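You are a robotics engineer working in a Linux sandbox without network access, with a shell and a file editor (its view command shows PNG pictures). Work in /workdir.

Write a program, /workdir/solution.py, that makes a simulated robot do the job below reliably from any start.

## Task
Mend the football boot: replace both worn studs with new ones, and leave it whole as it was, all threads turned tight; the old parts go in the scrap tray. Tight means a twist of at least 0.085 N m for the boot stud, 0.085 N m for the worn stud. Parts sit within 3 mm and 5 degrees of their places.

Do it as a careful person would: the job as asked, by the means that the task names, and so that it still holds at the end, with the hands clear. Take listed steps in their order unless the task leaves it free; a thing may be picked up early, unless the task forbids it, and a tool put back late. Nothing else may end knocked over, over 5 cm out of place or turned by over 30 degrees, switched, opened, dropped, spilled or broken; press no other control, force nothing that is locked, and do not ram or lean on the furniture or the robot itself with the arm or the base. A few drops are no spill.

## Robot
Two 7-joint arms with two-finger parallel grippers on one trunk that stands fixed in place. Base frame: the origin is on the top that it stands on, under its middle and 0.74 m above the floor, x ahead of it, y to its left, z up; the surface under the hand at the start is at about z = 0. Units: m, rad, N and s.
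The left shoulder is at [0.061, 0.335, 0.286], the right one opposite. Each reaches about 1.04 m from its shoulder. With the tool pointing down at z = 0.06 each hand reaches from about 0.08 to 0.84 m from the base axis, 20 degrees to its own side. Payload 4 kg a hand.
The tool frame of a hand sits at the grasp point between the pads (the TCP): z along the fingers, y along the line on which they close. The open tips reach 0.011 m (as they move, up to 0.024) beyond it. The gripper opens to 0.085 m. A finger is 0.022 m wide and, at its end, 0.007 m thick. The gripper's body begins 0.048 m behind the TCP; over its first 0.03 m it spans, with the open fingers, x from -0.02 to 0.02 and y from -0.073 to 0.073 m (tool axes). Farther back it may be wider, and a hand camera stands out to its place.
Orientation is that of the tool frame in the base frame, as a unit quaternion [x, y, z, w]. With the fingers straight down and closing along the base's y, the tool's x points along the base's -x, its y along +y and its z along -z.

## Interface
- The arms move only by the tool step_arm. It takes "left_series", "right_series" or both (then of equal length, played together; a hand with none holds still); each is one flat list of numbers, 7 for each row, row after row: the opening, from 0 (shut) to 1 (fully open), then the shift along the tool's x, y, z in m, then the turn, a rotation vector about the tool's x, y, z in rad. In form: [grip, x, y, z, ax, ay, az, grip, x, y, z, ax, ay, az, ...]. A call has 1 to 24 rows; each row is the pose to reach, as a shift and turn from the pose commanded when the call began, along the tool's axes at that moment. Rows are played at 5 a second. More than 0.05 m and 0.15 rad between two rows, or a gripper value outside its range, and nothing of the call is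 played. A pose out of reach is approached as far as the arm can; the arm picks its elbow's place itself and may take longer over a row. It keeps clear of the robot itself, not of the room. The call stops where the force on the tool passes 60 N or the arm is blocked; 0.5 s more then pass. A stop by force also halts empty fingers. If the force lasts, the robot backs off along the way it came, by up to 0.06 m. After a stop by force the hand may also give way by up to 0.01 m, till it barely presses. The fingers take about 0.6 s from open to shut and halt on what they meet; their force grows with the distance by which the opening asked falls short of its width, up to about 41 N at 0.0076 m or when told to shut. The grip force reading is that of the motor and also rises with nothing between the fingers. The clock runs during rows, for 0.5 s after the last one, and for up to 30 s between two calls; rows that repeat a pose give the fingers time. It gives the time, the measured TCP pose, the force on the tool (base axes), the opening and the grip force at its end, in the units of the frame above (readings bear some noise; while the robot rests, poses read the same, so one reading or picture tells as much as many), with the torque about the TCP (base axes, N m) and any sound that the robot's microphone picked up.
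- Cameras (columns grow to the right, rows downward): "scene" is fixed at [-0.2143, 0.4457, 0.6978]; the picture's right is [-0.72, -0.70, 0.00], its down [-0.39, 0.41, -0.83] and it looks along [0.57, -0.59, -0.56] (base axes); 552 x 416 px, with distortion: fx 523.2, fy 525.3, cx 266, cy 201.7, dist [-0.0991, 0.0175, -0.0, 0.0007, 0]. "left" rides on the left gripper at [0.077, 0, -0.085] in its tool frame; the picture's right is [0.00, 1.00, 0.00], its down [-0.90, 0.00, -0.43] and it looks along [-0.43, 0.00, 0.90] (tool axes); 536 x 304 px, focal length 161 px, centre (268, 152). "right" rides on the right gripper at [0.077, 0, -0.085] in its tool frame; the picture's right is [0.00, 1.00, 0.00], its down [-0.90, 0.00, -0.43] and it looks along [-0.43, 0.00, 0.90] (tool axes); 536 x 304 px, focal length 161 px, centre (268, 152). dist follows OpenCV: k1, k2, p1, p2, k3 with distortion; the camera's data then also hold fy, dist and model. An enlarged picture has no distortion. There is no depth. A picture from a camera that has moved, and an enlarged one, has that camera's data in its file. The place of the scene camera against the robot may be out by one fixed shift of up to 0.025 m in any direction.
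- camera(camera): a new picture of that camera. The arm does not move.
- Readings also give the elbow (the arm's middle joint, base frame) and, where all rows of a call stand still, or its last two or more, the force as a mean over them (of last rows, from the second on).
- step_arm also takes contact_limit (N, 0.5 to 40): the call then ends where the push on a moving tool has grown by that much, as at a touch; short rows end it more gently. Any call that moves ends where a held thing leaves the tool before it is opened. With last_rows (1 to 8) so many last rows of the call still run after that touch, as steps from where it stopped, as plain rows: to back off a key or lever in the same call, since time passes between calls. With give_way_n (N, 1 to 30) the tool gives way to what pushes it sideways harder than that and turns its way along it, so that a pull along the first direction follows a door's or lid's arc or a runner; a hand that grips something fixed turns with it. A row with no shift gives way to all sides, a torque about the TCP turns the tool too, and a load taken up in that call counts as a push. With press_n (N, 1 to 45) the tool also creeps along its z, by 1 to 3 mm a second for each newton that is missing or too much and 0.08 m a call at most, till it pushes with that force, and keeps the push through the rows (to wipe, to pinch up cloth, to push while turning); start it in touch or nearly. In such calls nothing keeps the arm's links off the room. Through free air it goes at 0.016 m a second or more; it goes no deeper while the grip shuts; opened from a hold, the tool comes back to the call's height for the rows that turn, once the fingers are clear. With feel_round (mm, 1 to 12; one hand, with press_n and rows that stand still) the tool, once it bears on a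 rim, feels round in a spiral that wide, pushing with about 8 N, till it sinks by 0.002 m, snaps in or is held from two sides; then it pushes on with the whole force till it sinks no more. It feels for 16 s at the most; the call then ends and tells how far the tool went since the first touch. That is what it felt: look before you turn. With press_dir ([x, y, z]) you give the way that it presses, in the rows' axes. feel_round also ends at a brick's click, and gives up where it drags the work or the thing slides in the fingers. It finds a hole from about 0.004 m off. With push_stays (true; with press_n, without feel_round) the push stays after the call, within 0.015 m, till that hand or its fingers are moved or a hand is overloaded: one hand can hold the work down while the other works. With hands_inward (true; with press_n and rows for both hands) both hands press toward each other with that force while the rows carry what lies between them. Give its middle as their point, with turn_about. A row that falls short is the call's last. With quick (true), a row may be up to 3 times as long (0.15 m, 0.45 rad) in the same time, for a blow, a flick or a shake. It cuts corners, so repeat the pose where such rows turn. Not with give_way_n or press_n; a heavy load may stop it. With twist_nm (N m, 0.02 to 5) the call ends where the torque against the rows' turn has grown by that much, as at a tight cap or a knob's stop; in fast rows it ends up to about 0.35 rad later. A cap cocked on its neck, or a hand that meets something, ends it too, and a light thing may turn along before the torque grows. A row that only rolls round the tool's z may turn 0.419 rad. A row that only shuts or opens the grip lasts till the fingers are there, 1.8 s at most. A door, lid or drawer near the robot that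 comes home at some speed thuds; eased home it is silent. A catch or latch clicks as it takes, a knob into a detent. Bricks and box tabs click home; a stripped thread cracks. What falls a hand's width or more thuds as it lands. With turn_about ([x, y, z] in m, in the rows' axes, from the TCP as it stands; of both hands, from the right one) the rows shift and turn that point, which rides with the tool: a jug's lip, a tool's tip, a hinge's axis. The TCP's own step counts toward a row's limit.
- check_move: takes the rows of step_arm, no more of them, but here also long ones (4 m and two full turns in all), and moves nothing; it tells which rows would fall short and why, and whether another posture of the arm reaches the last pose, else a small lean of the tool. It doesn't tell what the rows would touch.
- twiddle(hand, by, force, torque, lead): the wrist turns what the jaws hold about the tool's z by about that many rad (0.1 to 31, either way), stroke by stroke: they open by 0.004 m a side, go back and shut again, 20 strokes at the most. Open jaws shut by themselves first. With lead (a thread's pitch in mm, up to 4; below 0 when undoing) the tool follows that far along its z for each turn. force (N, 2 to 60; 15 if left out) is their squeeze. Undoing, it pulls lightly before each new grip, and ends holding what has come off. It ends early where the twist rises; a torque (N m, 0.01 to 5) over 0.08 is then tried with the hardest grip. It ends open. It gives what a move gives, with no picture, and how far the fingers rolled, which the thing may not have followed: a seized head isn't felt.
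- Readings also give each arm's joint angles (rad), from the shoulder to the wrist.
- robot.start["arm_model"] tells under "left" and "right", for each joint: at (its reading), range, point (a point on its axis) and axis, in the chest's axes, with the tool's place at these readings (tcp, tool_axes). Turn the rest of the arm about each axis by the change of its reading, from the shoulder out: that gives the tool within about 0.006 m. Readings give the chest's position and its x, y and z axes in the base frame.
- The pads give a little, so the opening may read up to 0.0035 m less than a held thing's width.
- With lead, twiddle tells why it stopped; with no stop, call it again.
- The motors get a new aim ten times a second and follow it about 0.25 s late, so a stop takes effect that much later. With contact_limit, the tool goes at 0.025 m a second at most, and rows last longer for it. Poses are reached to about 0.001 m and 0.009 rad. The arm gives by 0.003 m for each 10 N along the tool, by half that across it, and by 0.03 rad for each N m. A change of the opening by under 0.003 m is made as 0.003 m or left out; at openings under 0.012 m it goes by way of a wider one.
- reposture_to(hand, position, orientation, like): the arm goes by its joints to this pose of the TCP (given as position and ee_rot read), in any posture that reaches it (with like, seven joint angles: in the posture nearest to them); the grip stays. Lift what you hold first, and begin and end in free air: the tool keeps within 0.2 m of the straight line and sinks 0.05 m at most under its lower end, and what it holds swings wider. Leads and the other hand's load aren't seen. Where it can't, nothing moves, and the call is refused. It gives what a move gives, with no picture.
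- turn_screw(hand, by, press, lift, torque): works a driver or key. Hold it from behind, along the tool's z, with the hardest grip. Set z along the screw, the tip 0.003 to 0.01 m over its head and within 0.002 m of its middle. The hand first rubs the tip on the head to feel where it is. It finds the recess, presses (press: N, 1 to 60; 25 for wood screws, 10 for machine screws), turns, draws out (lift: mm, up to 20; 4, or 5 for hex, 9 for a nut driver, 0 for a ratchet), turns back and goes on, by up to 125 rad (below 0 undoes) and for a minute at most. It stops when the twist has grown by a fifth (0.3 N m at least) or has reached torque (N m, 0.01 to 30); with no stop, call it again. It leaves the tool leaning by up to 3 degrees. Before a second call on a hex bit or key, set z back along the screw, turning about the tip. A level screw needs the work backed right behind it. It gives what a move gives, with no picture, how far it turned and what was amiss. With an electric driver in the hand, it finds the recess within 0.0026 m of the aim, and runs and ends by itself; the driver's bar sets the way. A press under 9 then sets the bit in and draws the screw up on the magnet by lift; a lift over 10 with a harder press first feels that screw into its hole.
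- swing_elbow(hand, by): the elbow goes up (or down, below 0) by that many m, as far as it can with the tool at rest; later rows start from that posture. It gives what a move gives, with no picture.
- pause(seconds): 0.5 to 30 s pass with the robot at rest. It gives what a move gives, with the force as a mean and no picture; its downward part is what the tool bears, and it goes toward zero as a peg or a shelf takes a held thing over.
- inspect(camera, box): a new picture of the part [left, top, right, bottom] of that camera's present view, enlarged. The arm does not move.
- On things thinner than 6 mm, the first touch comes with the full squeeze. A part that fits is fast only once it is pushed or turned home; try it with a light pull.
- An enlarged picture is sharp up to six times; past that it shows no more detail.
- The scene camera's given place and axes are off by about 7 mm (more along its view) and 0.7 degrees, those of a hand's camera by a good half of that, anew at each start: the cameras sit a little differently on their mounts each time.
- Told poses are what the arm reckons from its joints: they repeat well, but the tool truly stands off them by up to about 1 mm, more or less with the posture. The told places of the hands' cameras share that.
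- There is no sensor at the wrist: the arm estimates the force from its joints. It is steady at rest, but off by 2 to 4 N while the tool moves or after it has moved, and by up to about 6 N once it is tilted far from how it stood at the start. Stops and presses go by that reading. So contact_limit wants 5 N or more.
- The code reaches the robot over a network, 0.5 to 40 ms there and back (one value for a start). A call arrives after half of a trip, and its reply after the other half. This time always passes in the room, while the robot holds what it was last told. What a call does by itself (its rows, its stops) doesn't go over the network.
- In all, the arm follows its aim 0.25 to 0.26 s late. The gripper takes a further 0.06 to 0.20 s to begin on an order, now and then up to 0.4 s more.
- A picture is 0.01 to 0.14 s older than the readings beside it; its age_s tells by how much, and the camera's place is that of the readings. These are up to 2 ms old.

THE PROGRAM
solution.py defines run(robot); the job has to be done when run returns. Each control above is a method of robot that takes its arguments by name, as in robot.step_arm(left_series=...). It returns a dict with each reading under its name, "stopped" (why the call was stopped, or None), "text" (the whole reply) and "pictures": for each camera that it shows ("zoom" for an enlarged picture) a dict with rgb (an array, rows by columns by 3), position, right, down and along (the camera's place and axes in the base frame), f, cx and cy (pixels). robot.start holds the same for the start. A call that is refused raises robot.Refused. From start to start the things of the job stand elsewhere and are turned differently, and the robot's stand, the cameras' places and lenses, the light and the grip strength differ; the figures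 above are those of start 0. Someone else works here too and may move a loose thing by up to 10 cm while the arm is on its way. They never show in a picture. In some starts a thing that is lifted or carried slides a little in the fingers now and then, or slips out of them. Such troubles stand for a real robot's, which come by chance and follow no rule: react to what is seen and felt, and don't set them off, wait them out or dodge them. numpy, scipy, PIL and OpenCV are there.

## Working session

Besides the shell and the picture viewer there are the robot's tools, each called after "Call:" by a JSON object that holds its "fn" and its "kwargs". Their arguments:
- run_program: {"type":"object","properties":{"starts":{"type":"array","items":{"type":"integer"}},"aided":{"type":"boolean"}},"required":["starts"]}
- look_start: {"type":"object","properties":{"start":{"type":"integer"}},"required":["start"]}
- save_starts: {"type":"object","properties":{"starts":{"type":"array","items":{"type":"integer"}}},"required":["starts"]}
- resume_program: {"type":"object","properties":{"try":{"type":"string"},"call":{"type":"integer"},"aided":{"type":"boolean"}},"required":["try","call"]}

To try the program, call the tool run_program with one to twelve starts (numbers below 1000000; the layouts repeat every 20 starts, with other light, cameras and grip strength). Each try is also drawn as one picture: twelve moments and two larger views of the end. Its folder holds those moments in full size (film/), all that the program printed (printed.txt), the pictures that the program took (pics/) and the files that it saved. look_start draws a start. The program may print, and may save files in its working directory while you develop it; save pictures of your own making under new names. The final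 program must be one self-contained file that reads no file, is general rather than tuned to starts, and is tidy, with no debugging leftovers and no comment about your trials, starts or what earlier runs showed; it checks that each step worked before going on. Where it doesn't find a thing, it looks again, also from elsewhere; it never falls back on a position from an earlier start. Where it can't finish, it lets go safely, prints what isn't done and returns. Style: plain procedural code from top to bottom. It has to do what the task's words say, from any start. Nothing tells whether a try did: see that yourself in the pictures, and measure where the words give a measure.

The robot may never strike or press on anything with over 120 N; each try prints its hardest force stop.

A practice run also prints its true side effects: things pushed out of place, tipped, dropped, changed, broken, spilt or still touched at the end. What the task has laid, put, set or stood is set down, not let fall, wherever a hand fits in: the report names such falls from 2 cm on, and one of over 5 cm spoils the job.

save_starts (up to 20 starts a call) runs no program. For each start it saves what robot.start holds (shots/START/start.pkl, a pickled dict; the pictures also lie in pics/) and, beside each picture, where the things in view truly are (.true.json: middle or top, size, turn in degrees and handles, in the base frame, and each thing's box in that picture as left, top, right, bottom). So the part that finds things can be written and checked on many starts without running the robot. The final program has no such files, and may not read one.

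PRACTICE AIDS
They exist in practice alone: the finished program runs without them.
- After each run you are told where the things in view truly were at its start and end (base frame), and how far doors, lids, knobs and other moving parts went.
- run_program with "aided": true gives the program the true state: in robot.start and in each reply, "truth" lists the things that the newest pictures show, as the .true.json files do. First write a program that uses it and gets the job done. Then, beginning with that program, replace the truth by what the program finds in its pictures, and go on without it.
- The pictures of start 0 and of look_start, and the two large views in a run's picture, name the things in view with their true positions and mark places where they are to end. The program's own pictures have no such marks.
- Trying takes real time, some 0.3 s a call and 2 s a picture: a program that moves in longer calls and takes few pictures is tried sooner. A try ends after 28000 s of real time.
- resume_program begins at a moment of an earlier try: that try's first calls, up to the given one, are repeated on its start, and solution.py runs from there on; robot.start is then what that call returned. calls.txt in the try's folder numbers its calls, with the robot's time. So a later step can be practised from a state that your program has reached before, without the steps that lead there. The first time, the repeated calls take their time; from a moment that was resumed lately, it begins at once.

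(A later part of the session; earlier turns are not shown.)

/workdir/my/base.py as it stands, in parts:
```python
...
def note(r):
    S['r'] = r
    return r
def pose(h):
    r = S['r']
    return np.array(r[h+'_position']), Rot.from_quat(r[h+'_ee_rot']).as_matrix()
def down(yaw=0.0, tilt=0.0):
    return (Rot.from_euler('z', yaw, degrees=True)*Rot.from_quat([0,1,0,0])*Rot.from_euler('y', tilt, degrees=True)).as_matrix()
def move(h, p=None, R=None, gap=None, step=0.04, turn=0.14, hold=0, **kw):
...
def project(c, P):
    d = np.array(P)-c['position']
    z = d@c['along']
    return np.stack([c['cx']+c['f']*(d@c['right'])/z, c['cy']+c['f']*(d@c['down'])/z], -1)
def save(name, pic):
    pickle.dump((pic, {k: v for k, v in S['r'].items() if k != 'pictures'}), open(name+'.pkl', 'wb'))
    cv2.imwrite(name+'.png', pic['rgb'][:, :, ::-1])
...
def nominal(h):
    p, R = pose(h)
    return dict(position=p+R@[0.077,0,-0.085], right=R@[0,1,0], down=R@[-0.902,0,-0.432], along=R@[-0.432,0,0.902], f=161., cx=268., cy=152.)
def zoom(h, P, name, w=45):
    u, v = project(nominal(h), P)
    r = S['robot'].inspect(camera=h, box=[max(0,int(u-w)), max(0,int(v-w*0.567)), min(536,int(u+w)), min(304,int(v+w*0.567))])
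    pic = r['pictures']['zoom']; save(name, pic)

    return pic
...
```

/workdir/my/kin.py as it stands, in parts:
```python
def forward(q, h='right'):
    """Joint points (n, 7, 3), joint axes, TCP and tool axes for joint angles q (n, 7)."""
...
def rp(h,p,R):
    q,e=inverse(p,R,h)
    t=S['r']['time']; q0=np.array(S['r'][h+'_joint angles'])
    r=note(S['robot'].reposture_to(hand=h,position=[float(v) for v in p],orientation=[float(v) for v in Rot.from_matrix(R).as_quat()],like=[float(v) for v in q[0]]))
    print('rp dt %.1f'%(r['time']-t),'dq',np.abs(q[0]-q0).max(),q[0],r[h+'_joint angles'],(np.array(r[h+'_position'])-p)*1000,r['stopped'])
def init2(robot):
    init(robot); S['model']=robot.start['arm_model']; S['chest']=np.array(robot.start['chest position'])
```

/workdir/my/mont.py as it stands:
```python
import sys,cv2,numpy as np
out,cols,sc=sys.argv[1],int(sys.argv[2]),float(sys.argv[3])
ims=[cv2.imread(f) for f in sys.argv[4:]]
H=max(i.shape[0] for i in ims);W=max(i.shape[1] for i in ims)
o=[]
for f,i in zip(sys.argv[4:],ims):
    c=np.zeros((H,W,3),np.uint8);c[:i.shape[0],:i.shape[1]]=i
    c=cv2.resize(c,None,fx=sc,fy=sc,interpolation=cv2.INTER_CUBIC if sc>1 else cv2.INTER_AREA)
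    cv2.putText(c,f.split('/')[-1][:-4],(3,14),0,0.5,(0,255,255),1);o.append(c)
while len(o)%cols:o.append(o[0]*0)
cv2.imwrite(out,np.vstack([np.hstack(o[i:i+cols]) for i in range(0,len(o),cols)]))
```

View /workdir/my/m.png

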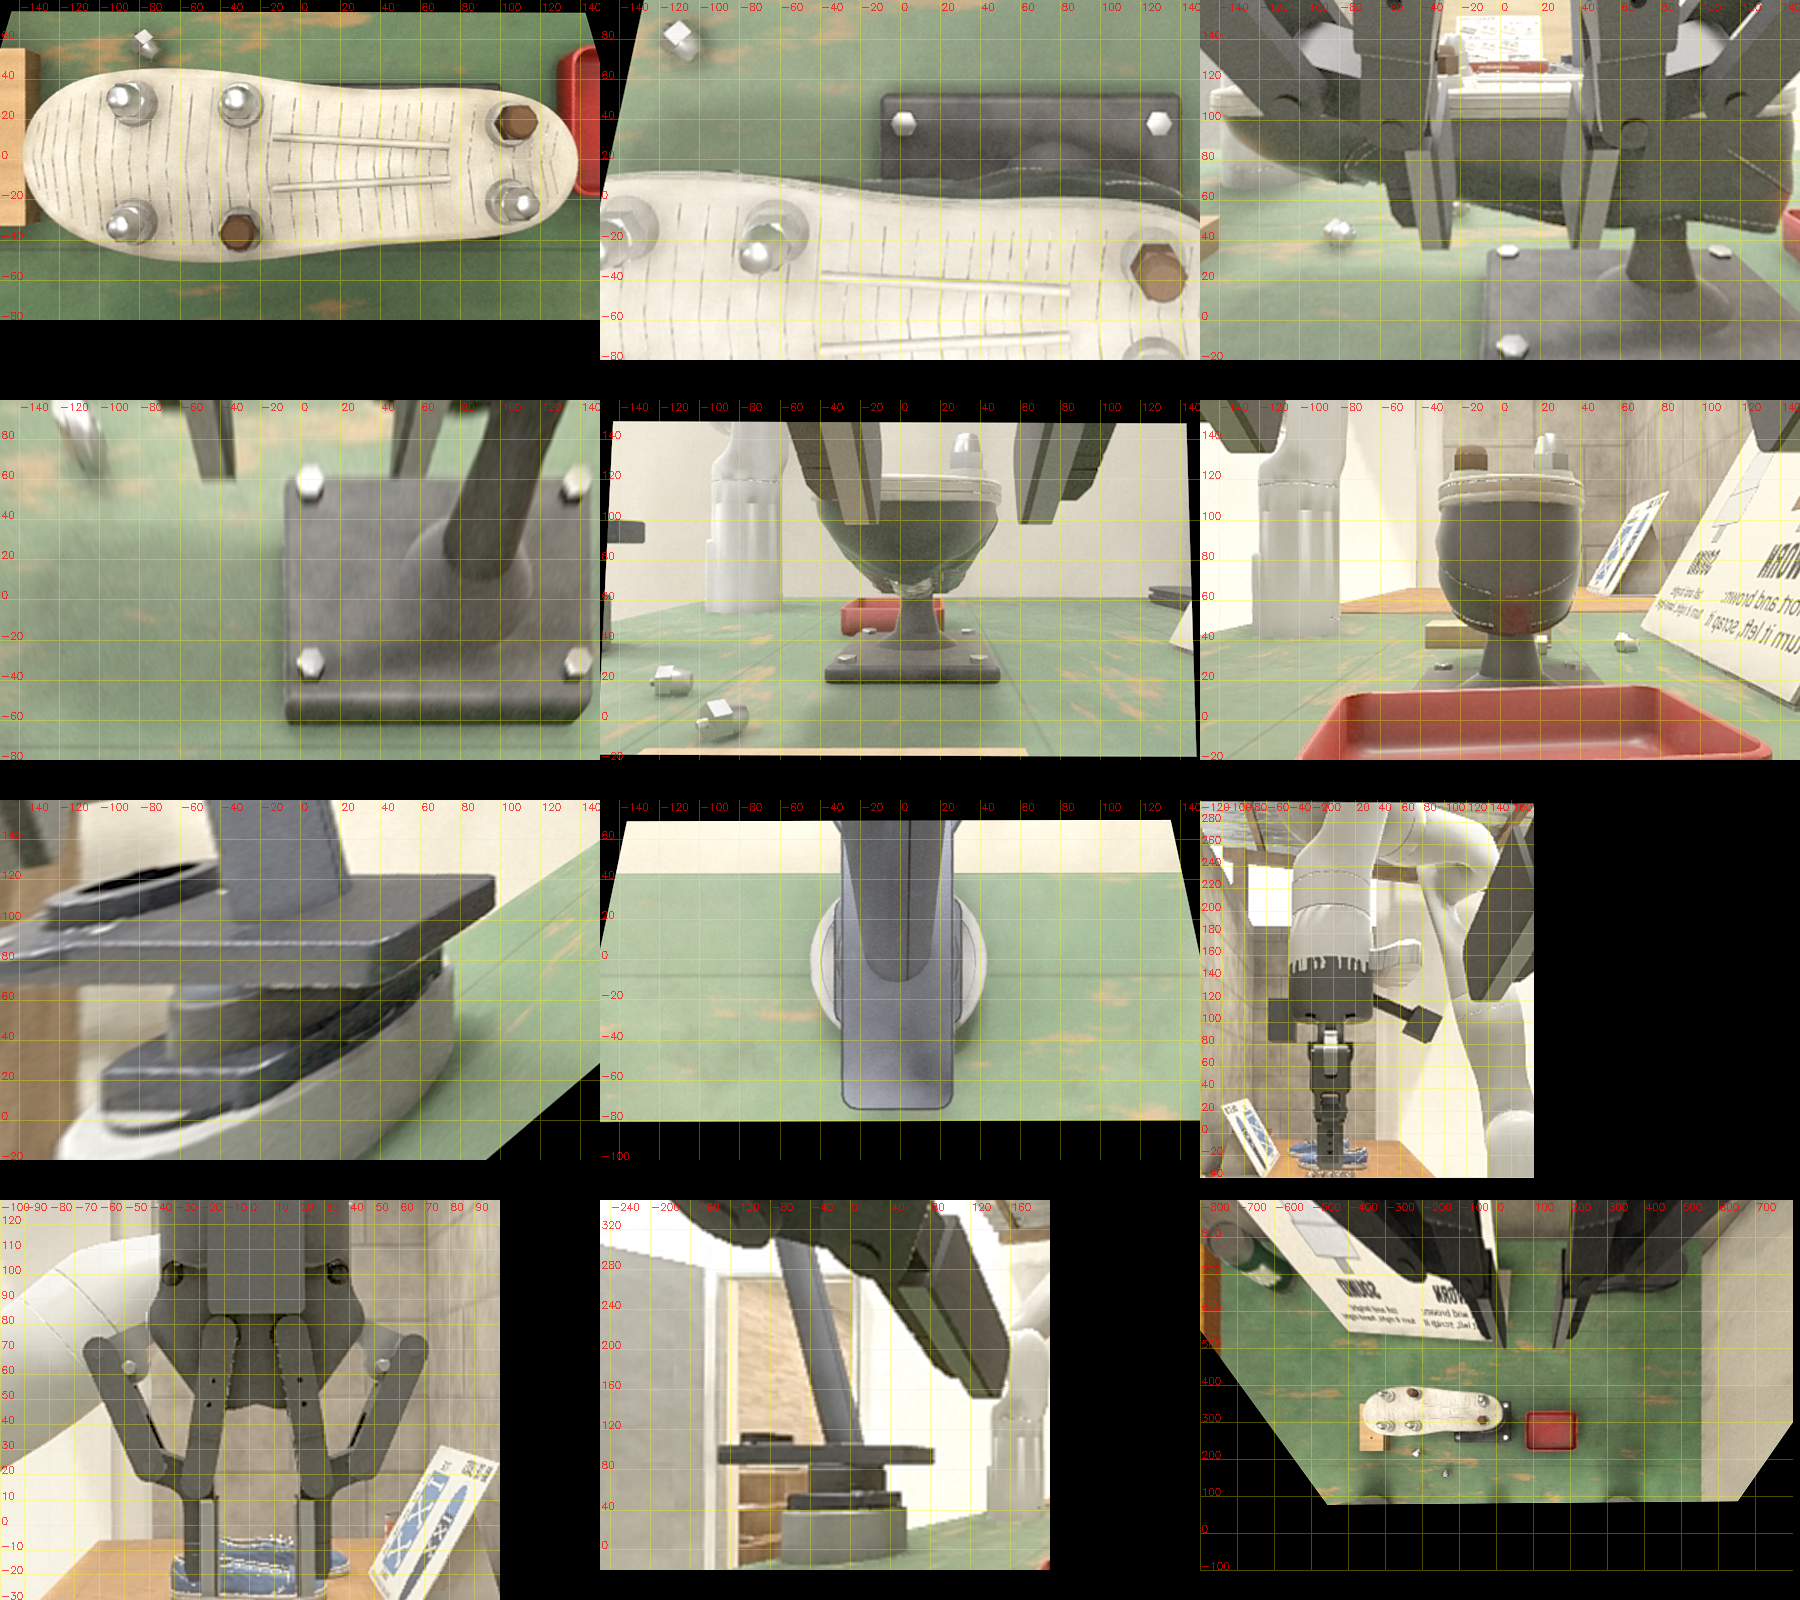

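```bash
cd /workdir; cat > my/e7.py <<'E'
def run(robot):
    init2(robot)
    studs={}
    def seen(r):
        for t in r['truth']:
            if t['name']=='boot stud' and t['centre'][2]<0.05: studs[tuple(t['centre'])]=t
    seen(robot.start)
    move('left',pose('left')[0]*[1,1,0]+[0,0,0.45])
    move('left',[0.2,0.40,0.47],down(-20))
    move('right',pose('right')[0]*[1,1,0]+[0,0,0.38])
    for i,(p,yaw,tilt) in enumerate([((0.21,-0.14,0.34),0,0),((0.22,0.08,0.34),-50,-12),((0.33,0.10,0.34),-120,12),((0.38,-0.08,0.34),-180,-12),((0.30,-0.27,0.34),-250,5)]):
        rp('right',np.array(p),down(yaw,tilt))
        r=robot.camera(camera='right'); note(r); seen(r); save('v%d_0'%i,r['pictures']['right'])
        for k,box in enumerate([[20,20,288,172],[248,20,516,172]]):
            r=robot.inspect(camera='right',box=box); save('v%d_%d'%(i,k+1),r['pictures']['zoom'])
        for k,c in enumerate(studs):
            u,v=project(nominal('right'),c)
            if 10<u<526 and 8<v<280: zoom('right',c,'s%d_%d'%(k,i),44)
    pickle.dump(list(studs.values()),open('studs.pk','wb'))
E
cat my/base.py my/kin.py my/e7.py > solution.py
```

```text
(no output)
```

Call:
{"fn": "run_program", "kwargs": {"starts": [20,21,22,23,24,25,26,27,28,29], "aided": true}}

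```text
start 20: the program crashed; ended at 10 s after 7 calls; force stops 0; side effects: none; picture: runs/008_start20/film.png
truly, at the start (base frame, m): boot stud middle [0.409, -0.151, 0.008], turned 122.0 degrees; boot stud middle [0.322, 0.104, 0.13], turned 180.0 degrees; boot stud middle [0.274, -0.028, 0.13], turned 180.0 degrees; boot stud middle [0.33, -0.142, 0.008], turned -92.0 degrees; boot stud middle [0.273, -0.081, 0.13], turned 180.0 degrees; boot stud middle [0.331, -0.081, 0.13], turned 180.0 degrees; worn stud middle [0.283, 0.104, 0.127], turned 180.0 degrees; worn stud middle [0.335, -0.028, 0.127], turned 180.0 degrees; scrap tin top [0.303, 0.198, 0.004], turned -6.0 degrees; scrap tray middle [0.303, 0.198, 0.014], turned -6.0 degrees; stud chart middle [0.554, -0.131, 0.133], turned -88.0 degrees; stud holder middle [0.285, -0.215, 0.011], turned -90.0 degrees
truly, at the end (base frame, m): boot stud middle [0.409, -0.151, 0.008], turned 122.0 degrees; boot stud middle [0.322, 0.104, 0.13], turned 180.0 degrees; boot stud middle [0.274, -0.028, 0.13], turned 180.0 degrees; boot stud middle [0.33, -0.142, 0.008], turned -92.0 degrees; boot stud middle [0.273, -0.081, 0.13], turned 180.0 degrees; boot stud middle [0.331, -0.081, 0.13], turned 180.0 degrees; worn stud middle [0.283, 0.104, 0.127], turned 180.0 degrees; worn stud middle [0.335, -0.028, 0.127], turned 180.0 degrees; scrap tin top [0.303, 0.198, 0.004], turned -6.0 degrees; stud holder middle [0.285, -0.215, 0.011], turned -90.0 degrees; stud chart middle [0.554, -0.131, 0.133], turned -88.0 degrees
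move left [0.4139 0.1987 0.4501] err mm [-0.5  0.   0.1] deg 0.11 gap 0.0853 0.0 F [-0.5, -0.5, 0.1] [0.16, -0.27, 0.2] None []
move left [0.2012 0.3998 0.4703] err mm [ 1.2 -0.2  0.3] deg 0.18 gap 0.0853 0.0 F [0.1, -1.0, 0.7] [0.17, -0.04, 0.06] None []
move right [ 0.3484 -0.1431  0.3801] err mm [-0.2 -0.1  0.1] deg 0.20 gap 0.0853 0.0 F [0.3, 0.1, 1.7] [-0.14, -0.03, 0.06] None []
rp dt 2.4 dq 0.6631333770537662 [ 0.8971 -0.1625  0.      1.8982 -0.      1.4059  2.2443] [0.881, -0.162, -0.014, 1.899, 0.0, 1.403, 2.246] [ 0.4  0.2 -0.4] None
Traceback (most recent call last):
  File "solution.py", line 108, in run
    u,v=project(nominal('right'),c)
                ~~~~~~~^^^^^^^^^
  File "solution.py", line 39, in nominal
    p, R = pose(h)
           ~~~~^^^
  File "solution.py", line 10, in pose
    return np.array(r[h+'_position']), Rot.from_quat(r[h+'_ee_rot']).as_matrix()
                    ~^^^^^^^^^^^^^^^
KeyError: 'right_position'

start 21: the program crashed; ended at 6 s after 7 calls; force stops 0; side effects: none; picture: runs/008_start21/film.png
truly, at the start (base frame, m): boot stud middle [0.317, -0.114, 0.008], turned 171.0 degrees; boot stud middle [0.322, 0.154, 0.13], turned 180.0 degrees; boot stud middle [0.274, 0.022, 0.13], turned 180.0 degrees; boot stud middle [0.225, -0.026, 0.008], turned -78.0 degrees; boot stud middle [0.273, -0.031, 0.13], turned 180.0 degrees; boot stud middle [0.331, -0.031, 0.13], turned 180.0 degrees; worn stud middle [0.283, 0.154, 0.127], turned 180.0 degrees; worn stud middle [0.335, 0.022, 0.127], turned 180.0 degrees; scrap tin top [0.275, 0.295, 0.004], turned -90.0 degrees; stud chart middle [0.605, -0.062, 0.133], turned -94.0 degrees; stud holder middle [0.285, -0.165, 0.011], turned -90.0 degrees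; scrap tray middle [0.275, 0.295, 0.014], turned -90.0 degrees
truly, at the end (base frame, m): boot stud middle [0.317, -0.114, 0.008], turned 171.0 degrees; boot stud middle [0.322, 0.154, 0.13], turned 180.0 degrees; boot stud middle [0.274, 0.022, 0.13], turned 180.0 degrees; boot stud middle [0.225, -0.026, 0.008], turned -78.0 degrees; boot stud middle [0.273, -0.031, 0.13], turned 180.0 degrees; boot stud middle [0.331, -0.031, 0.13], turned 180.0 degrees; worn stud middle [0.283, 0.154, 0.127], turned 180.0 degrees; worn stud middle [0.335, 0.022, 0.127], turned 180.0 degrees; scrap tin top [0.275, 0.295, 0.004], turned -90.0 degrees; stud holder middle [0.285, -0.165, 0.011], turned -90.0 degrees
move left [0.3248 0.19   0.4505] err mm [0.  0.1 0.5] deg 0.11 gap 0.0851 0.1 F [1.9, -1.8, -1.0] [0.21, 0.39, 0.04] None []
move left [0.2007 0.4014 0.4692] err mm [ 0.7  1.4 -0.8] deg 0.52 gap 0.0851 0.2 F [1.1, -2.3, 0.6] [0.33, 0.01, 0.13] None []
move right [ 0.3722 -0.0551  0.3799] err mm [ 0.1  0.1 -0.1] deg 0.11 gap 0.0851 0.0 F [3.8, -0.4, 0.6] [0.02, 0.59, -0.01] None []
rp dt 2.2 dq 0.5556490282941797 [ 0.8974 -0.162   0.      1.8976  0.      1.4061  2.2442] [0.852, -0.164, -0.037, 1.899, -0.005, 1.403, 2.253] [ 0.2 -0.2  0.1] None
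Traceback (most recent call last):
  File "solution.py", line 108, in run
    u,v=project(nominal('right'),c)
                ~~~~~~~^^^^^^^^^
  File "solution.py", line 39, in nominal
    p, R = pose(h)
           ~~~~^^^
  File "solution.py", line 10, in pose
    return np.array(r[h+'_position']), Rot.from_quat(r[h+'_ee_rot']).as_matrix()
                    ~^^^^^^^^^^^^^^^
KeyError: 'right_position'

start 22: the program crashed; ended at 10 s after 7 calls; force stops 0; side effects: pressed on yard sign with the arm or base; picture: runs/008_start22/film.png
truly, at the start (base frame, m): boot stud middle [0.36, -0.208, 0.008], turned 45.0 degrees; boot stud middle [0.271, 0.004, 0.13], turned 180.0 degrees; boot stud middle [0.224, -0.128, 0.13], turned 180.0 degrees; boot stud middle [0.223, -0.181, 0.13], turned 180.0 degrees; boot stud middle [0.281, -0.181, 0.13], turned 180.0 degrees; worn stud middle [0.233, 0.004, 0.127], turned 180.0 degrees; worn stud middle [0.285, -0.128, 0.127], turned 180.0 degrees; scrap tin top [0.225, 0.145, 0.004], turned -90.0 degrees; stud chart middle [0.555, -0.099, 0.133], turned -92.0 degrees; stud holder middle [0.235, -0.315, 0.011], turned -90.0 degrees; scrap tray middle [0.225, 0.145, 0.014], turned -90.0 degrees
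truly, at the end (base frame, m): boot stud middle [0.36, -0.208, 0.008], turned 45.0 degrees; boot stud middle [0.271, 0.004, 0.13], turned 180.0 degrees; boot stud middle [0.224, -0.128, 0.13], turned 180.0 degrees; boot stud middle [0.122, -0.258, 0.008], turned -53.0 degrees; boot stud middle [0.223, -0.181, 0.13], turned 180.0 degrees; boot stud middle [0.281, -0.181, 0.13], turned 180.0 degrees; worn stud middle [0.233, 0.004, 0.127], turned 180.0 degrees; worn stud middle [0.285, -0.128, 0.127], turned 180.0 degrees; scrap tin top [0.225, 0.145, 0.004], turned -90.0 degrees; stud holder middle [0.235, -0.315, 0.011], turned -90.0 degrees; stud chart middle [0.555, -0.099, 0.133], turned -92.0 degrees; scrap tray middle [0.225, 0.145, 0.014], turned -90.0 degrees
move left [0.4532 0.0768 0.4504] err mm [-0.3  0.4  0.4] deg 0.16 gap 0.0853 0.2 F [0.6, -0.7, 0.2] [0.08, 0.06, -0.07] None []
move left [0.2213 0.3737 0.469 ] err mm [ 21.3 -26.3  -1. ] deg 1.72 gap 0.0853 0.0 F [0.7, -0.6, 1.2] [0.03, 0.07, -0.05] stopped in row 11 (left hand): the arm was blocked (upper arm on something outside); the commanded pose is now the measured one []
move right [ 0.3574 -0.2898  0.3797] err mm [-0.1 -0.6 -0.3] deg 0.11 gap 0.0853 0.1 F [0.0, -0.8, -0.8] [0.09, 0.09, -0.06] None []
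rp dt 3.7 dq 1.148 [ 0.8963 -0.1627  0.      1.8981 -0.      1.4063  2.2454] [0.89, -0.159, -0.007, 1.897, -0.002, 1.407, 2.246] [ 0.1  0.4 -0.2] None
Traceback (most recent call last):
  File "solution.py", line 108, in run
    u,v=project(nominal('right'),c)
                ~~~~~~~^^^^^^^^^
  File "solution.py", line 39, in nominal
    p, R = pose(h)
           ~~~~^^^
  File "solution.py", line 10, in pose
    return np.array(r[h+'_position']), Rot.from_quat(r[h+'_ee_rot']).as_matrix()
                    ~^^^^^^^^^^^^^^^
KeyError: 'right_position'

start 23: the program crashed; ended at 7 s after 7 calls; force stops 0; side effects: none; picture: runs/008_start23/film.png
truly, at the start (base frame, m): boot stud middle [0.204, -0.005, 0.008], turned -126.0 degrees; boot stud middle [0.321, 0.054, 0.13], turned 180.0 degrees; boot stud middle [0.274, -0.078, 0.13], turned 180.0 degrees; boot stud middle [0.234, -0.207, 0.008], turned -15.0 degrees; boot stud middle [0.273, -0.131, 0.13], turned 180.0 degrees; boot stud middle [0.331, -0.131, 0.13], turned 180.0 degrees; worn stud middle [0.283, 0.054, 0.127], turned 180.0 degrees; worn stud middle [0.335, -0.078, 0.127], turned 180.0 degrees; scrap tin top [0.275, 0.195, 0.004], turned -90.0 degrees; scrap tray middle [0.275, 0.195, 0.014], turned -90.0 degrees; stud chart middle [0.577, -0.132, 0.133], turned -95.0 degrees; stud holder middle [0.285, -0.265, 0.011], turned -90.0 degrees
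truly, at the end (base frame, m): boot stud middle [0.204, -0.005, 0.008], turned -126.0 degrees; boot stud middle [0.321, 0.054, 0.13], turned 180.0 degrees; boot stud middle [0.274, -0.078, 0.13], turned 180.0 degrees; boot stud middle [0.234, -0.207, 0.008], turned -15.0 degrees; boot stud middle [0.273, -0.131, 0.13], turned 180.0 degrees; boot stud middle [0.331, -0.131, 0.13], turned 180.0 degrees; worn stud middle [0.283, 0.054, 0.127], turned 180.0 degrees; worn stud middle [0.335, -0.078, 0.127], turned 180.0 degrees; scrap tin top [0.275, 0.195, 0.004], turned -90.0 degrees; stud holder middle [0.285, -0.265, 0.011], turned -90.0 degrees; stud chart middle [0.577, -0.132, 0.133], turned -95.0 degrees
move left [0.4143 0.1988 0.4499] err mm [-0.4  0.  -0.1] deg 0.16 gap 0.0852 0.0 F [0.6, -0.4, 0.0] [-0.05, 0.17, -0.26] None []
move left [0.1994 0.3995 0.4708] err mm [-0.6 -0.5  0.8] deg 0.23 gap 0.0852 0.0 F [-0.4, 0.1, 1.2] [-0.05, 0.05, -0.27] None []
move right [ 0.3277 -0.1844  0.3798] err mm [-0.2  0.3 -0.2] deg 0.11 gap 0.0852 0.0 F [-0.2, 0.9, -0.7] [-0.07, -0.07, 0.02] None []
rp dt 1.9 dq 0.4015847029220039 [ 0.8971 -0.1627  0.      1.8982  0.      1.4062  2.2444] [0.873, -0.162, -0.023, 1.897, -0.002, 1.407, 2.248] [-0.3  0.   0.3] None
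Traceback (most recent call last):
  File "solution.py", line 108, in run
    u,v=project(nominal('right'),c)
                ~~~~~~~^^^^^^^^^
  File "solution.py", line 39, in nominal
    p, R = pose(h)
           ~~~~^^^
  File "solution.py", line 10, in pose
    return np.array(r[h+'_position']), Rot.from_quat(r[h+'_ee_rot']).as_matrix()
                    ~^^^^^^^^^^^^^^^
KeyError: 'right_position'

start 24: the program crashed; ended at 13 s after 7 calls; force stops 0; side effects: pressed on yard sign with the arm or base; picture: runs/008_start24/film.png
truly, at the start (base frame, m): boot stud middle [0.165, -0.133, 0.008], turned 100.0 degrees; boot stud middle [0.321, 0.004, 0.13], turned 180.0 degrees; boot stud middle [0.274, -0.128, 0.13], turned 180.0 degrees; boot stud middle [0.221, -0.207, 0.008], turned 136.0 degrees; boot stud middle [0.273, -0.181, 0.13], turned 180.0 degrees; boot stud middle [0.331, -0.181, 0.13], turned 180.0 degrees; worn stud middle [0.283, 0.004, 0.127], turned 180.0 degrees; worn stud middle [0.335, -0.128, 0.127], turned 180.0 degrees; scrap tin top [0.275, 0.145, 0.004], turned -90.0 degrees; stud holder middle [0.285, -0.315, 0.011], turned -90.0 degrees; stud chart middle [0.625, -0.177, 0.133], turned -86.0 degrees; scrap tray middle [0.275, 0.145, 0.014], turned -90.0 degrees; bundle of soles middle [0.691, 0.35, 0.012], turned -6.0 degrees
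truly, at the end (base frame, m): boot stud middle [0.165, -0.133, 0.008], turned 100.0 degrees; boot stud middle [0.321, 0.004, 0.13], turned 180.0 degrees; boot stud middle [0.274, -0.128, 0.13], turned 180.0 degrees; boot stud middle [0.221, -0.207, 0.008], turned 136.0 degrees; boot stud middle [0.273, -0.181, 0.13], turned 180.0 degrees; boot stud middle [0.331, -0.181, 0.13], turned 180.0 degrees; worn stud middle [0.283, 0.004, 0.127], turned 180.0 degrees; worn stud middle [0.335, -0.128, 0.127], turned 180.0 degrees; scrap tin top [0.275, 0.145, 0.004], turned -90.0 degrees; stud holder middle [0.285, -0.315, 0.011], turned -90.0 degrees; scrap tray middle [0.275, 0.145, 0.014], turned -90.0 degrees
move left [0.538  0.0755 0.45  ] err mm [-0.2  0.5  0. ] deg 0.11 gap 0.0853 0.1 F [3.0, 1.7, -1.0] [-0.29, 0.54, 0.04] None []
move left [0.2234 0.3781 0.4687] err mm [ 23.4 -21.9  -1.3] deg 1.69 gap 0.0853 0.2 F [-0.4, 0.5, 2.3] [-0.05, -0.05, 0.26] stopped in row 12 (left hand): the arm was blocked (upper arm on something outside); the commanded pose is now the measured one []
move right [ 0.3678 -0.2764  0.3802] err mm [-0.4 -0.7  0.2] deg 0.20 gap 0.0853 0.2 F [-0.8, -0.3, 0.9] [0.13, -0.15, -0.05] None []
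rp dt 3.8 dq 1.223 [ 0.8974 -0.1623  0.      1.8982  0.      1.4056  2.2441] [0.885, -0.162, -0.012, 1.899, 0.002, 1.405, 2.246] [ 0.1 -0.2 -0.1] None
Traceback (most recent call last):
  File "solution.py", line 108, in run
    u,v=project(nominal('right'),c)
                ~~~~~~~^^^^^^^^^
  File "solution.py", line 39, in nominal
    p, R = pose(h)
           ~~~~^^^
  File "solution.py", line 10, in pose
    return np.array(r[h+'_position']), Rot.from_quat(r[h+'_ee_rot']).as_matrix()
                    ~^^^^^^^^^^^^^^^
KeyError: 'right_position'

start 25: the program crashed; ended at 12 s after 7 calls; force stops 0; side effects: none; picture: runs/008_start25/film.png
truly, at the start (base frame, m): boot stud middle [0.131, -0.034, 0.008], turned -78.0 degrees; boot stud middle [0.271, 0.004, 0.13], turned 180.0 degrees; boot stud middle [0.224, -0.128, 0.13], turned 180.0 degrees; boot stud middle [0.368, -0.266, 0.008], turned 103.0 degrees; boot stud middle [0.223, -0.181, 0.13], turned 180.0 degrees; boot stud middle [0.281, -0.181, 0.13], turned 180.0 degrees; worn stud middle [0.233, 0.004, 0.127], turned 180.0 degrees; worn stud middle [0.285, -0.128, 0.127], turned 180.0 degrees; scrap tin top [0.376, -0.014, 0.004], turned -74.0 degrees; stud chart middle [0.603, -0.031, 0.133], turned -95.0 degrees; scrap tray middle [0.376, -0.014, 0.014], turned -74.0 degrees; stud holder middle [0.235, -0.315, 0.011], turned -90.0 degrees; bundle of soles middle [0.641, 0.35, 0.012], turned -6.0 degrees
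truly, at the end (base frame, m): boot stud middle [0.131, -0.034, 0.008], turned -78.0 degrees; boot stud middle [0.271, 0.004, 0.13], turned 180.0 degrees; boot stud middle [0.224, -0.128, 0.13], turned 180.0 degrees; boot stud middle [0.368, -0.266, 0.008], turned 103.0 degrees; boot stud middle [0.223, -0.181, 0.13], turned 180.0 degrees; boot stud middle [0.281, -0.181, 0.13], turned 180.0 degrees; worn stud middle [0.233, 0.004, 0.127], turned 180.0 degrees; worn stud middle [0.285, -0.128, 0.127], turned 180.0 degrees; scrap tin top [0.376, -0.014, 0.004], turned -74.0 degrees; stud holder middle [0.235, -0.315, 0.011], turned -90.0 degrees; scrap tray middle [0.376, -0.014, 0.014], turned -74.0 degrees
move left [0.5367 0.0865 0.4501] err mm [ 0.2 -0.1  0.1] deg 0.11 gap 0.0851 0.1 F [0.7, -3.0, -2.2] [0.53, 0.15, 0.01] None []
move left [0.2008 0.3992 0.4698] err mm [ 0.8 -0.8 -0.2] deg 0.80 gap 0.0851 0.0 F [0.5, -2.9, 0.3] [0.49, 0.16, 0.02] stopped in row 12 (left hand): the arm was blocked (upper arm on something outside); the commanded pose is now the measured one []
move right [ 0.3667 -0.2775  0.3802] err mm [0.  0.1 0.2] deg 0.16 gap 0.0851 0.0 F [0.2, -0.2, 0.1] [0.04, -0.01, 0.0] None []
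rp dt 3.8 dq 1.211 [ 0.8969 -0.1627  0.      1.8978 -0.0001  1.4066  2.2448] [0.901, -0.166, 0.0, 1.899, 0.002, 1.403, 2.246] [-0.3  0.1  0.2] None
Traceback (most recent call last):
  File "solution.py", line 108, in run
    u,v=project(nominal('right'),c)
                ~~~~~~~^^^^^^^^^
  File "solution.py", line 39, in nominal
    p, R = pose(h)
           ~~~~^^^
  File "solution.py", line 10, in pose
    return np.array(r[h+'_position']), Rot.from_quat(r[h+'_ee_rot']).as_matrix()
                    ~^^^^^^^^^^^^^^^
KeyError: 'right_position'

start 26: the program crashed; ended at 7 s after 7 calls; force stops 0; side effects: none; picture: runs/008_start26/film.png
truly, at the start (base frame, m): boot stud middle [0.334, -0.058, 0.008], turned -67.0 degrees; boot stud middle [0.322, 0.204, 0.13], turned 180.0 degrees; boot stud middle [0.274, 0.072, 0.13], turned 180.0 degrees; boot stud middle [0.197, 0.053, 0.008], turned 45.0 degrees; boot stud middle [0.273, 0.019, 0.13], turned 180.0 degrees; boot stud middle [0.331, 0.019, 0.13], turned 180.0 degrees; worn stud middle [0.283, 0.204, 0.127], turned 180.0 degrees; worn stud middle [0.335, 0.072, 0.127], turned 180.0 degrees; scrap tin top [0.406, 0.252, 0.004], turned -80.0 degrees; bundle of soles middle [0.691, 0.55, 0.012], turned -6.0 degrees; stud chart middle [0.614, -0.013, 0.133], turned -89.0 degrees; stud holder middle [0.294, -0.032, 0.011], turned -54.0 degrees; scrap tray middle [0.406, 0.252, 0.014], turned -80.0 degrees
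truly, at the end (base frame, m): boot stud middle [0.334, -0.058, 0.008], turned -67.0 degrees; boot stud middle [0.322, 0.204, 0.13], turned 180.0 degrees; boot stud middle [0.274, 0.072, 0.13], turned 180.0 degrees; boot stud middle [0.197, 0.053, 0.008], turned 45.0 degrees; boot stud middle [0.273, 0.019, 0.13], turned 180.0 degrees; boot stud middle [0.331, 0.019, 0.13], turned 180.0 degrees; worn stud middle [0.283, 0.204, 0.127], turned 180.0 degrees; worn stud middle [0.335, 0.072, 0.127], turned 180.0 degrees; scrap tin top [0.406, 0.252, 0.004], turned -80.0 degrees; stud holder middle [0.294, -0.032, 0.011], turned -54.0 degrees
move left [0.4844 0.4883 0.4505] err mm [-0.6  0.1  0.5] deg 0.11 gap 0.0853 0.0 F [1.3, 0.5, 0.0] [-0.08, 0.01, -0.07] None []
move left [0.2001 0.4007 0.4699] err mm [ 0.1  0.7 -0.1] deg 0.08 gap 0.0853 0.1 F [1.1, 0.7, -0.1] [0.0, 0.13, -0.01] None []
move right [ 0.376  -0.0099  0.3802] err mm [-0.2  0.2  0.2] deg 0.00 gap 0.0853 0.1 F [1.6, -0.9, 1.2] [0.1, 0.36, 0.08] None []
rp dt 2.4 dq 0.6710458462480597 [ 0.8973 -0.1627  0.      1.898  -0.      1.4063  2.2443] [0.88, -0.164, -0.014, 1.899, -0.003, 1.405, 2.248] [-0.1  0.   0.2] None
Traceback (most recent call last):
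  File "solution.py", line 108, in run
    u,v=project(nominal('right'),c)
                ~~~~~~~^^^^^^^^^
  File "solution.py", line 39, in nominal
    p, R = pose(h)
           ~~~~^^^
  File "solution.py", line 10, in pose
    return np.array(r[h+'_position']), Rot.from_quat(r[h+'_ee_rot']).as_matrix()
                    ~^^^^^^^^^^^^^^^
KeyError: 'right_position'

start 27: the program crashed; ended at 20 s after 7 calls; force stops 0; side effects: none; picture: runs/008_start27/film.png
truly, at the start (base frame, m): boot stud middle [0.308, -0.208, 0.008], turned -50.0 degrees; boot stud middle [0.221, 0.004, 0.13], turned 180.0 degrees; boot stud middle [0.174, -0.128, 0.13], turned 180.0 degrees; boot stud middle [0.173, -0.181, 0.13], turned 180.0 degrees; boot stud middle [0.231, -0.181, 0.13], turned 180.0 degrees; worn stud middle [0.183, 0.004, 0.127], turned 180.0 degrees; worn stud middle [0.235, -0.128, 0.127], turned 180.0 degrees; scrap tin top [0.175, 0.145, 0.004], turned -90.0 degrees; stud chart middle [0.548, -0.082, 0.133], turned -87.0 degrees; dubbin can middle [0.59, -0.58, 0.039], turned -90.0 degrees; stud holder middle [0.185, -0.315, 0.011], turned -90.0 degrees
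truly, at the end (base frame, m): boot stud middle [0.308, -0.208, 0.008], turned -50.0 degrees; boot stud middle [0.221, 0.004, 0.13], turned 180.0 degrees; boot stud middle [0.174, -0.128, 0.13], turned 180.0 degrees; boot stud middle [0.098, -0.078, 0.008], turned -13.0 degrees; boot stud middle [0.173, -0.181, 0.13], turned 180.0 degrees; boot stud middle [0.231, -0.181, 0.13], turned 180.0 degrees; worn stud middle [0.183, 0.004, 0.127], turned 180.0 degrees; worn stud middle [0.235, -0.128, 0.127], turned 180.0 degrees; scrap tin top [0.175, 0.145, 0.004], turned -90.0 degrees; stud holder middle [0.185, -0.315, 0.011], turned -90.0 degrees; stud chart middle [0.548, -0.082, 0.133], turned -87.0 degrees; scrap tray middle [0.175, 0.145, 0.014], turned -90.0 degrees
move left [ 0.46   -0.0149  0.4503] err mm [-0.1  0.8  0.3] deg 0.00 gap 0.0852 0.0 F [2.0, 0.8, -2.6] [-0.13, 0.33, -0.1] None []
move left [0.2001 0.4007 0.4691] err mm [ 0.1  0.7 -0.9] deg 0.27 gap 0.0852 0.0 F [0.4, -0.3, -0.7] [-0.04, 0.01, -0.06] None []
move right [ 0.4565 -0.4431  0.3806] err mm [ 0.  -0.2  0.6] deg 0.16 gap 0.0852 0.1 F [-1.1, -0.4, 0.8] [0.03, -0.18, -0.01] None []
rp dt 14.5 dq 4.790546166429991 [ 0.8969 -0.1626  0.      1.8979 -0.0001  1.4062  2.2445] [0.925, -0.161, 0.021, 1.895, 0.005, 1.408, 2.232] [0.1 0.1 0.2] None
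Traceback (most recent call last):
  File "solution.py", line 108, in run
    u,v=project(nominal('right'),c)
                ~~~~~~~^^^^^^^^^
  File "solution.py", line 39, in nominal
    p, R = pose(h)
           ~~~~^^^
  File "solution.py", line 10, in pose
    return np.array(r[h+'_position']), Rot.from_quat(r[h+'_ee_rot']).as_matrix()
                    ~^^^^^^^^^^^^^^^
KeyError: 'right_position'

start 28: the program crashed; ended at 6 s after 7 calls; force stops 0; side effects: none; picture: runs/008_start28/film.png
truly, at the start (base frame, m): boot stud middle [0.122, 0.023, 0.008], turned -80.0 degrees; boot stud middle [0.272, 0.104, 0.13], turned 180.0 degrees; boot stud middle [0.224, -0.028, 0.13], turned 180.0 degrees; boot stud middle [0.253, -0.272, 0.008], turned -107.0 degrees; boot stud middle [0.223, -0.081, 0.13], turned 180.0 degrees; boot stud middle [0.281, -0.081, 0.13], turned 180.0 degrees; worn stud middle [0.233, 0.104, 0.127], turned 180.0 degrees; worn stud middle [0.285, -0.028, 0.127], turned 180.0 degrees; scrap tin top [0.225, 0.245, 0.004], turned -90.0 degrees; stud chart middle [0.492, 0.022, 0.133], turned -111.0 degrees; scrap tray middle [0.225, 0.245, 0.014], turned -90.0 degrees; stud holder middle [0.235, -0.215, 0.011], turned -90.0 degrees
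truly, at the end (base frame, m): boot stud middle [0.122, 0.023, 0.008], turned -80.0 degrees; boot stud middle [0.272, 0.104, 0.13], turned 180.0 degrees; boot stud middle [0.224, -0.028, 0.13], turned 180.0 degrees; boot stud middle [0.253, -0.272, 0.008], turned -107.0 degrees; boot stud middle [0.223, -0.081, 0.13], turned 180.0 degrees; boot stud middle [0.281, -0.081, 0.13], turned 180.0 degrees; worn stud middle [0.233, 0.104, 0.127], turned 180.0 degrees; worn stud middle [0.285, -0.028, 0.127], turned 180.0 degrees; scrap tin top [0.225, 0.245, 0.004], turned -90.0 degrees; stud holder middle [0.235, -0.215, 0.011], turned -90.0 degrees; stud chart middle [0.492, 0.022, 0.133], turned -111.0 degrees
move left [0.3284 0.1839 0.4499] err mm [-0.5  0.2 -0.1] deg 0.16 gap 0.0851 0.1 F [-1.6, 0.7, -1.4] [-0.16, -0.32, -0.08] None []
move left [0.2007 0.4008 0.47  ] err mm [0.7 0.8 0. ] deg 0.26 gap 0.0851 0.0 F [-0.7, -0.6, 0.4] [0.14, -0.26, -0.01] None []
move right [ 0.3684 -0.0755  0.3802] err mm [ 0.  -0.1  0.2] deg 0.11 gap 0.0851 0.1 F [0.3, -0.7, 1.2] [0.18, 0.12, 0.01] None []
rp dt 2.0 dq 0.5065429624808973 [ 0.8961 -0.1621  0.      1.8975  0.      1.4063  2.2457] [0.864, -0.164, -0.028, 1.901, -0.005, 1.403, 2.251] [-0.4 -0.1 -0.5] None
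Traceback (most recent call last):
  File "solution.py", line 108, in run
    u,v=project(nominal('right'),c)
                ~~~~~~~^^^^^^^^^
  File "solution.py", line 39, in nominal
    p, R = pose(h)
           ~~~~^^^
  File "solution.py", line 10, in pose
    return np.array(r[h+'_position']), Rot.from_quat(r[h+'_ee_rot']).as_matrix()
                    ~^^^^^^^^^^^^^^^
KeyError: 'right_position'

start 29: the program crashed; ended at 7 s after 7 calls; force stops 0; side effects: none; picture: runs/008_start29/film.png
truly, at the start (base frame, m): boot stud middle [0.385, -0.154, 0.008], turned 31.0 degrees; boot stud middle [0.322, 0.154, 0.13], turned 180.0 degrees; boot stud middle [0.274, 0.022, 0.13], turned 180.0 degrees; boot stud middle [0.232, 0.124, 0.008], turned 81.0 degrees; boot stud middle [0.273, -0.031, 0.13], turned 180.0 degrees; boot stud middle [0.331, -0.031, 0.13], turned 180.0 degrees; worn stud middle [0.283, 0.154, 0.127], turned 180.0 degrees; worn stud middle [0.335, 0.022, 0.127], turned 180.0 degrees; scrap tin top [0.275, 0.295, 0.004], turned -90.0 degrees; stud chart middle [0.581, -0.049, 0.133], turned -100.0 degrees; stud holder middle [0.285, -0.165, 0.011], turned -90.0 degrees; scrap tray middle [0.275, 0.295, 0.014], turned -90.0 degrees
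truly, at the end (base frame, m): boot stud middle [0.385, -0.154, 0.008], turned 31.0 degrees; boot stud middle [0.322, 0.154, 0.13], turned 180.0 degrees; boot stud middle [0.274, 0.022, 0.13], turned 180.0 degrees; boot stud middle [0.232, 0.124, 0.008], turned 81.0 degrees; boot stud middle [0.273, -0.031, 0.13], turned 180.0 degrees; boot stud middle [0.331, -0.031, 0.13], turned 180.0 degrees; worn stud middle [0.283, 0.154, 0.127], turned 180.0 degrees; worn stud middle [0.335, 0.022, 0.127], turned 180.0 degrees; scrap tin top [0.275, 0.295, 0.004], turned -90.0 degrees; stud holder middle [0.285, -0.165, 0.011], turned -90.0 degrees
move left [0.3339 0.1727 0.4507] err mm [-0.8  0.3  0.7] deg 0.16 gap 0.0851 0.1 F [2.5, -0.2, 0.6] [-0.06, 0.5, -0.15] None []
move left [0.2007 0.3998 0.4698] err mm [ 0.7 -0.2 -0.2] deg 0.26 gap 0.0851 0.1 F [1.9, -2.6, -0.8] [0.29, 0.44, -0.07] None []
move right [ 0.4385 -0.1357  0.3799] err mm [-0.4  0.3 -0.1] deg 0.00 gap 0.0851 0.0 F [-0.2, -0.9, -0.9] [0.13, -0.18, -0.21] None []
rp dt 3.0 dq 0.8964730395486953 [ 0.8965 -0.1622  0.      1.898   0.      1.4058  2.245 ] [0.867, -0.162, -0.023, 1.897, -0.003, 1.407, 2.257] [-0.2 -0.5  0.1] None
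Traceback (most recent call last):
  File "solution.py", line 108, in run
    u,v=project(nominal('right'),c)
                ~~~~~~~^^^^^^^^^
  File "solution.py", line 39, in nominal
    p, R = pose(h)
           ~~~~^^^
  File "solution.py", line 10, in pose
    return np.array(r[h+'_position']), Rot.from_quat(r[h+'_ee_rot']).as_matrix()
                    ~^^^^^^^^^^^^^^^
KeyError: 'right_position'
```

```bash
cd /workdir; ls runs; d=$(ls -d runs/* | tail -1); cat $d/printed.txt | cut -c1-300; python3 my/mont.py my/m.png 3 1 $(ls $d/v*.png)
```

```text
002_start0
003_start0
004_start0
005_start0
006_start0
007_start4
008_start20
008_start21
008_start22
008_start23
008_start24
008_start25
008_start26
008_start27
008_start28
008_start29
move left [0.3339 0.1727 0.4507] err mm [-0.8  0.3  0.7] deg 0.16 gap 0.0851 0.1 F [2.5, -0.2, 0.6] [-0.06, 0.5, -0.15] None []
move left [0.2007 0.3998 0.4698] err mm [ 0.7 -0.2 -0.2] deg 0.26 gap 0.0851 0.1 F [1.9, -2.6, -0.8] [0.29, 0.44, -0.07] None []
move right [ 0.4385 -0.1357  0.3799] err mm [-0.4  0.3 -0.1] deg 0.00 gap 0.0851 0.0 F [-0.2, -0.9, -0.9] [0.13, -0.18, -0.21] None []
rp dt 3.0 dq 0.8964730395486953 [ 0.8965 -0.1622  0.      1.898   0.      1.4058  2.245 ] [0.867, -0.162, -0.023, 1.897, -0.003, 1.407, 2.257] [-0.2 -0.5  0.1] None
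Traceback (most recent call last):
  File "solution.py", line 108, in run
    u,v=project(nominal('right'),c)
                ~~~~~~~^^^^^^^^^
  File "solution.py", line 39, in nominal
    p, R = pose(h)
           ~~~~^^^
  File "solution.py", line 10, in pose
    return np.array(r[h+'_position']), Rot.from_quat(r[h+'_ee_rot']).as_matrix()
                    ~^^^^^^^^^^^^^^^
KeyError: 'right_position'
```

View /workdir/my/m.png

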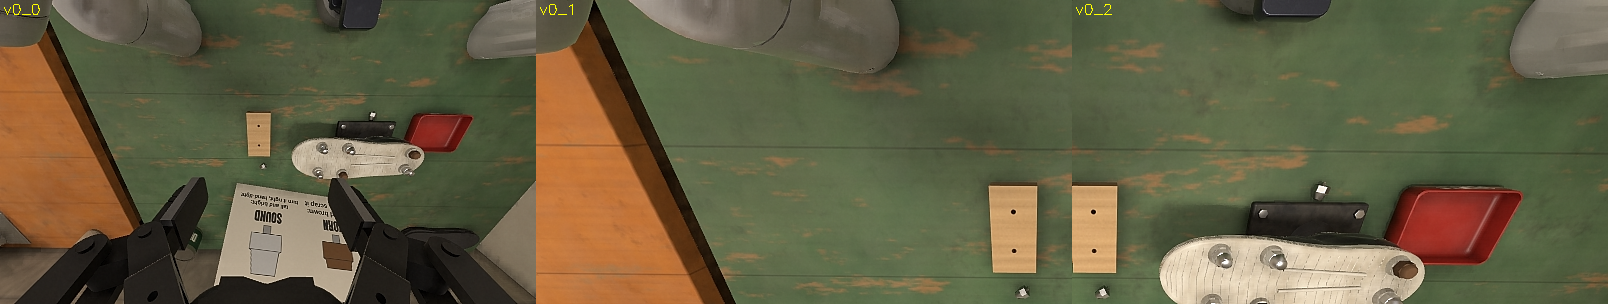

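```bash
cd /workdir; rm -rf runs/008*; cat > my/e7.py <<'E'
import builtins
LOG=[]
def print(*a): LOG.append(' '.join(str(x) for x in a))
def run(robot):
    init2(robot)
    studs={}
    def seen(r):
        for t in r['truth']:
            if t['name']=='boot stud' and t['centre'][2]<0.05: studs[tuple(t['centre'])]=t
    seen(robot.start)
    q=[0,-0.2,0,0.9,0,0.9,robot.start['left_joint angles'][6]]
    _,_,p,R=forward(q,'left')
    r=note(robot.reposture_to(hand='left',position=p[0].tolist(),orientation=Rot.from_matrix(R[0]).as_quat().tolist(),like=q)); print(r['text'])
    move('right',pose('right')[0]*[1,1,0]+[0,0,0.38])
    for i,(p,yaw,tilt) in enumerate([((0.24,-0.14,0.34),0,-5),((0.24,0.08,0.34),-50,-12),((0.33,0.10,0.34),-120,10),((0.38,-0.08,0.34),-180,-12),((0.30,-0.27,0.34),-250,5)]):
        rp('right',np.array(p),down(yaw,tilt))
        r=robot.camera(camera='right'); seen(r); save('v%d_0'%i,r['pictures']['right'])
        for k,box in enumerate([[40,30,308,182],[228,30,496,182]]):
            r=robot.inspect(camera='right',box=box); save('v%d_%d'%(i,k+1),r['pictures']['zoom'])
        for k,c in enumerate(studs):
            u,v=project(nominal('right'),c)
            if 10<u<526 and 8<v<230: zoom('right',c,'s%d_%d'%(k,i),44)
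    pickle.dump(list(studs.values()),open('studs.pk','wb'))
    open('log.txt','w').write('\n'.join(LOG))
E
cat my/base.py my/kin.py my/e7.py > solution.py
```

```text
(no output)
```

Call:
{"fn": "run_program", "kwargs": {"starts": [22], "aided": true}}

```text
start 22: the program ran to its end; ended at 21 s after 31 calls; force stops 0; side effects: none; picture: runs/009_start22/film.png
truly, at the start (base frame, m): boot stud middle [0.36, -0.208, 0.008], turned 45.0 degrees; boot stud middle [0.271, 0.004, 0.13], turned 180.0 degrees; boot stud middle [0.224, -0.128, 0.13], turned 180.0 degrees; boot stud middle [0.223, -0.181, 0.13], turned 180.0 degrees; boot stud middle [0.281, -0.181, 0.13], turned 180.0 degrees; worn stud middle [0.233, 0.004, 0.127], turned 180.0 degrees; worn stud middle [0.285, -0.128, 0.127], turned 180.0 degrees; scrap tin top [0.225, 0.145, 0.004], turned -90.0 degrees; stud chart middle [0.555, -0.099, 0.133], turned -92.0 degrees; stud holder middle [0.235, -0.315, 0.011], turned -90.0 degrees; scrap tray middle [0.225, 0.145, 0.014], turned -90.0 degrees
truly, at the end (base frame, m): boot stud middle [0.36, -0.208, 0.008], turned 45.0 degrees; boot stud middle [0.271, 0.004, 0.13], turned 180.0 degrees; boot stud middle [0.224, -0.128, 0.13], turned 180.0 degrees; boot stud middle [0.122, -0.258, 0.008], turned -53.0 degrees; boot stud middle [0.223, -0.181, 0.13], turned 180.0 degrees; boot stud middle [0.281, -0.181, 0.13], turned 180.0 degrees; worn stud middle [0.233, 0.004, 0.127], turned 180.0 degrees; worn stud middle [0.285, -0.128, 0.127], turned 180.0 degrees; scrap tin top [0.225, 0.145, 0.004], turned -90.0 degrees; stud holder middle [0.235, -0.315, 0.011], turned -90.0 degrees; stud chart middle [0.555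, -0.099, 0.133], turned -92.0 degrees
```

```bash
cd /workdir; d=$(ls -d runs/* | tail -1); grep -E "^rp|^left_(pos|joint)|^time" $d/log.txt | cut -c1-300; python3 my/mont.py my/m.png 4 0.85 $(ls $d/v*.png $d/s[01]_*.png)
```

```text
time: 2.5
left_position: [0.4883, 0.3294, 0.9297]
left_joint angles: [0.014, -0.199, 0.016, 0.895, -0.009, 0.906, 2.45]
rp dt 3.6 dq 1.148 [ 0.8866 -0.1575  0.      1.8978  0.0693  1.3467  2.2415] [0.888, -0.155, -0.002, 1.895, 0.072, 1.347, 2.239] [-0.1  0.3 -0.2] None
rp dt 4.4 dq 1.2510283087707403 [1.2747 0.4071 0.     1.2574 0.1752 1.5923 0.988 ] [1.265, 0.408, -0.014, 1.257, 0.18, 1.593, 0.984] [-0.1 -0.2 -0.2] None
rp dt 3.5 dq 0.9376831413142335 [ 1.0026  0.3435  0.      1.346  -0.0081  1.2778  0.0463] [0.993, 0.344, -0.012, 1.346, -0.003, 1.278, 0.04] [ 0.3 -0.1  0.4] None
rp dt 2.5 dq 0.6099274562596086 [ 0.5736  0.355   0.      1.3357 -0.1132  1.6273 -0.5699] [0.565, 0.356, -0.005, 1.335, -0.115, 1.627, -0.567] [ 0.4 -0.4 -0.1] None
rp dt 3.7 dq 1.0181088081402188 [ 0.3485 -0.1522  0.      1.8936  0.0885  1.4009 -1.5851] [0.361, -0.155, 0.007, 1.897, 0.093, 1.398, -1.588] [-0.4  0.2 -0.2] None
```

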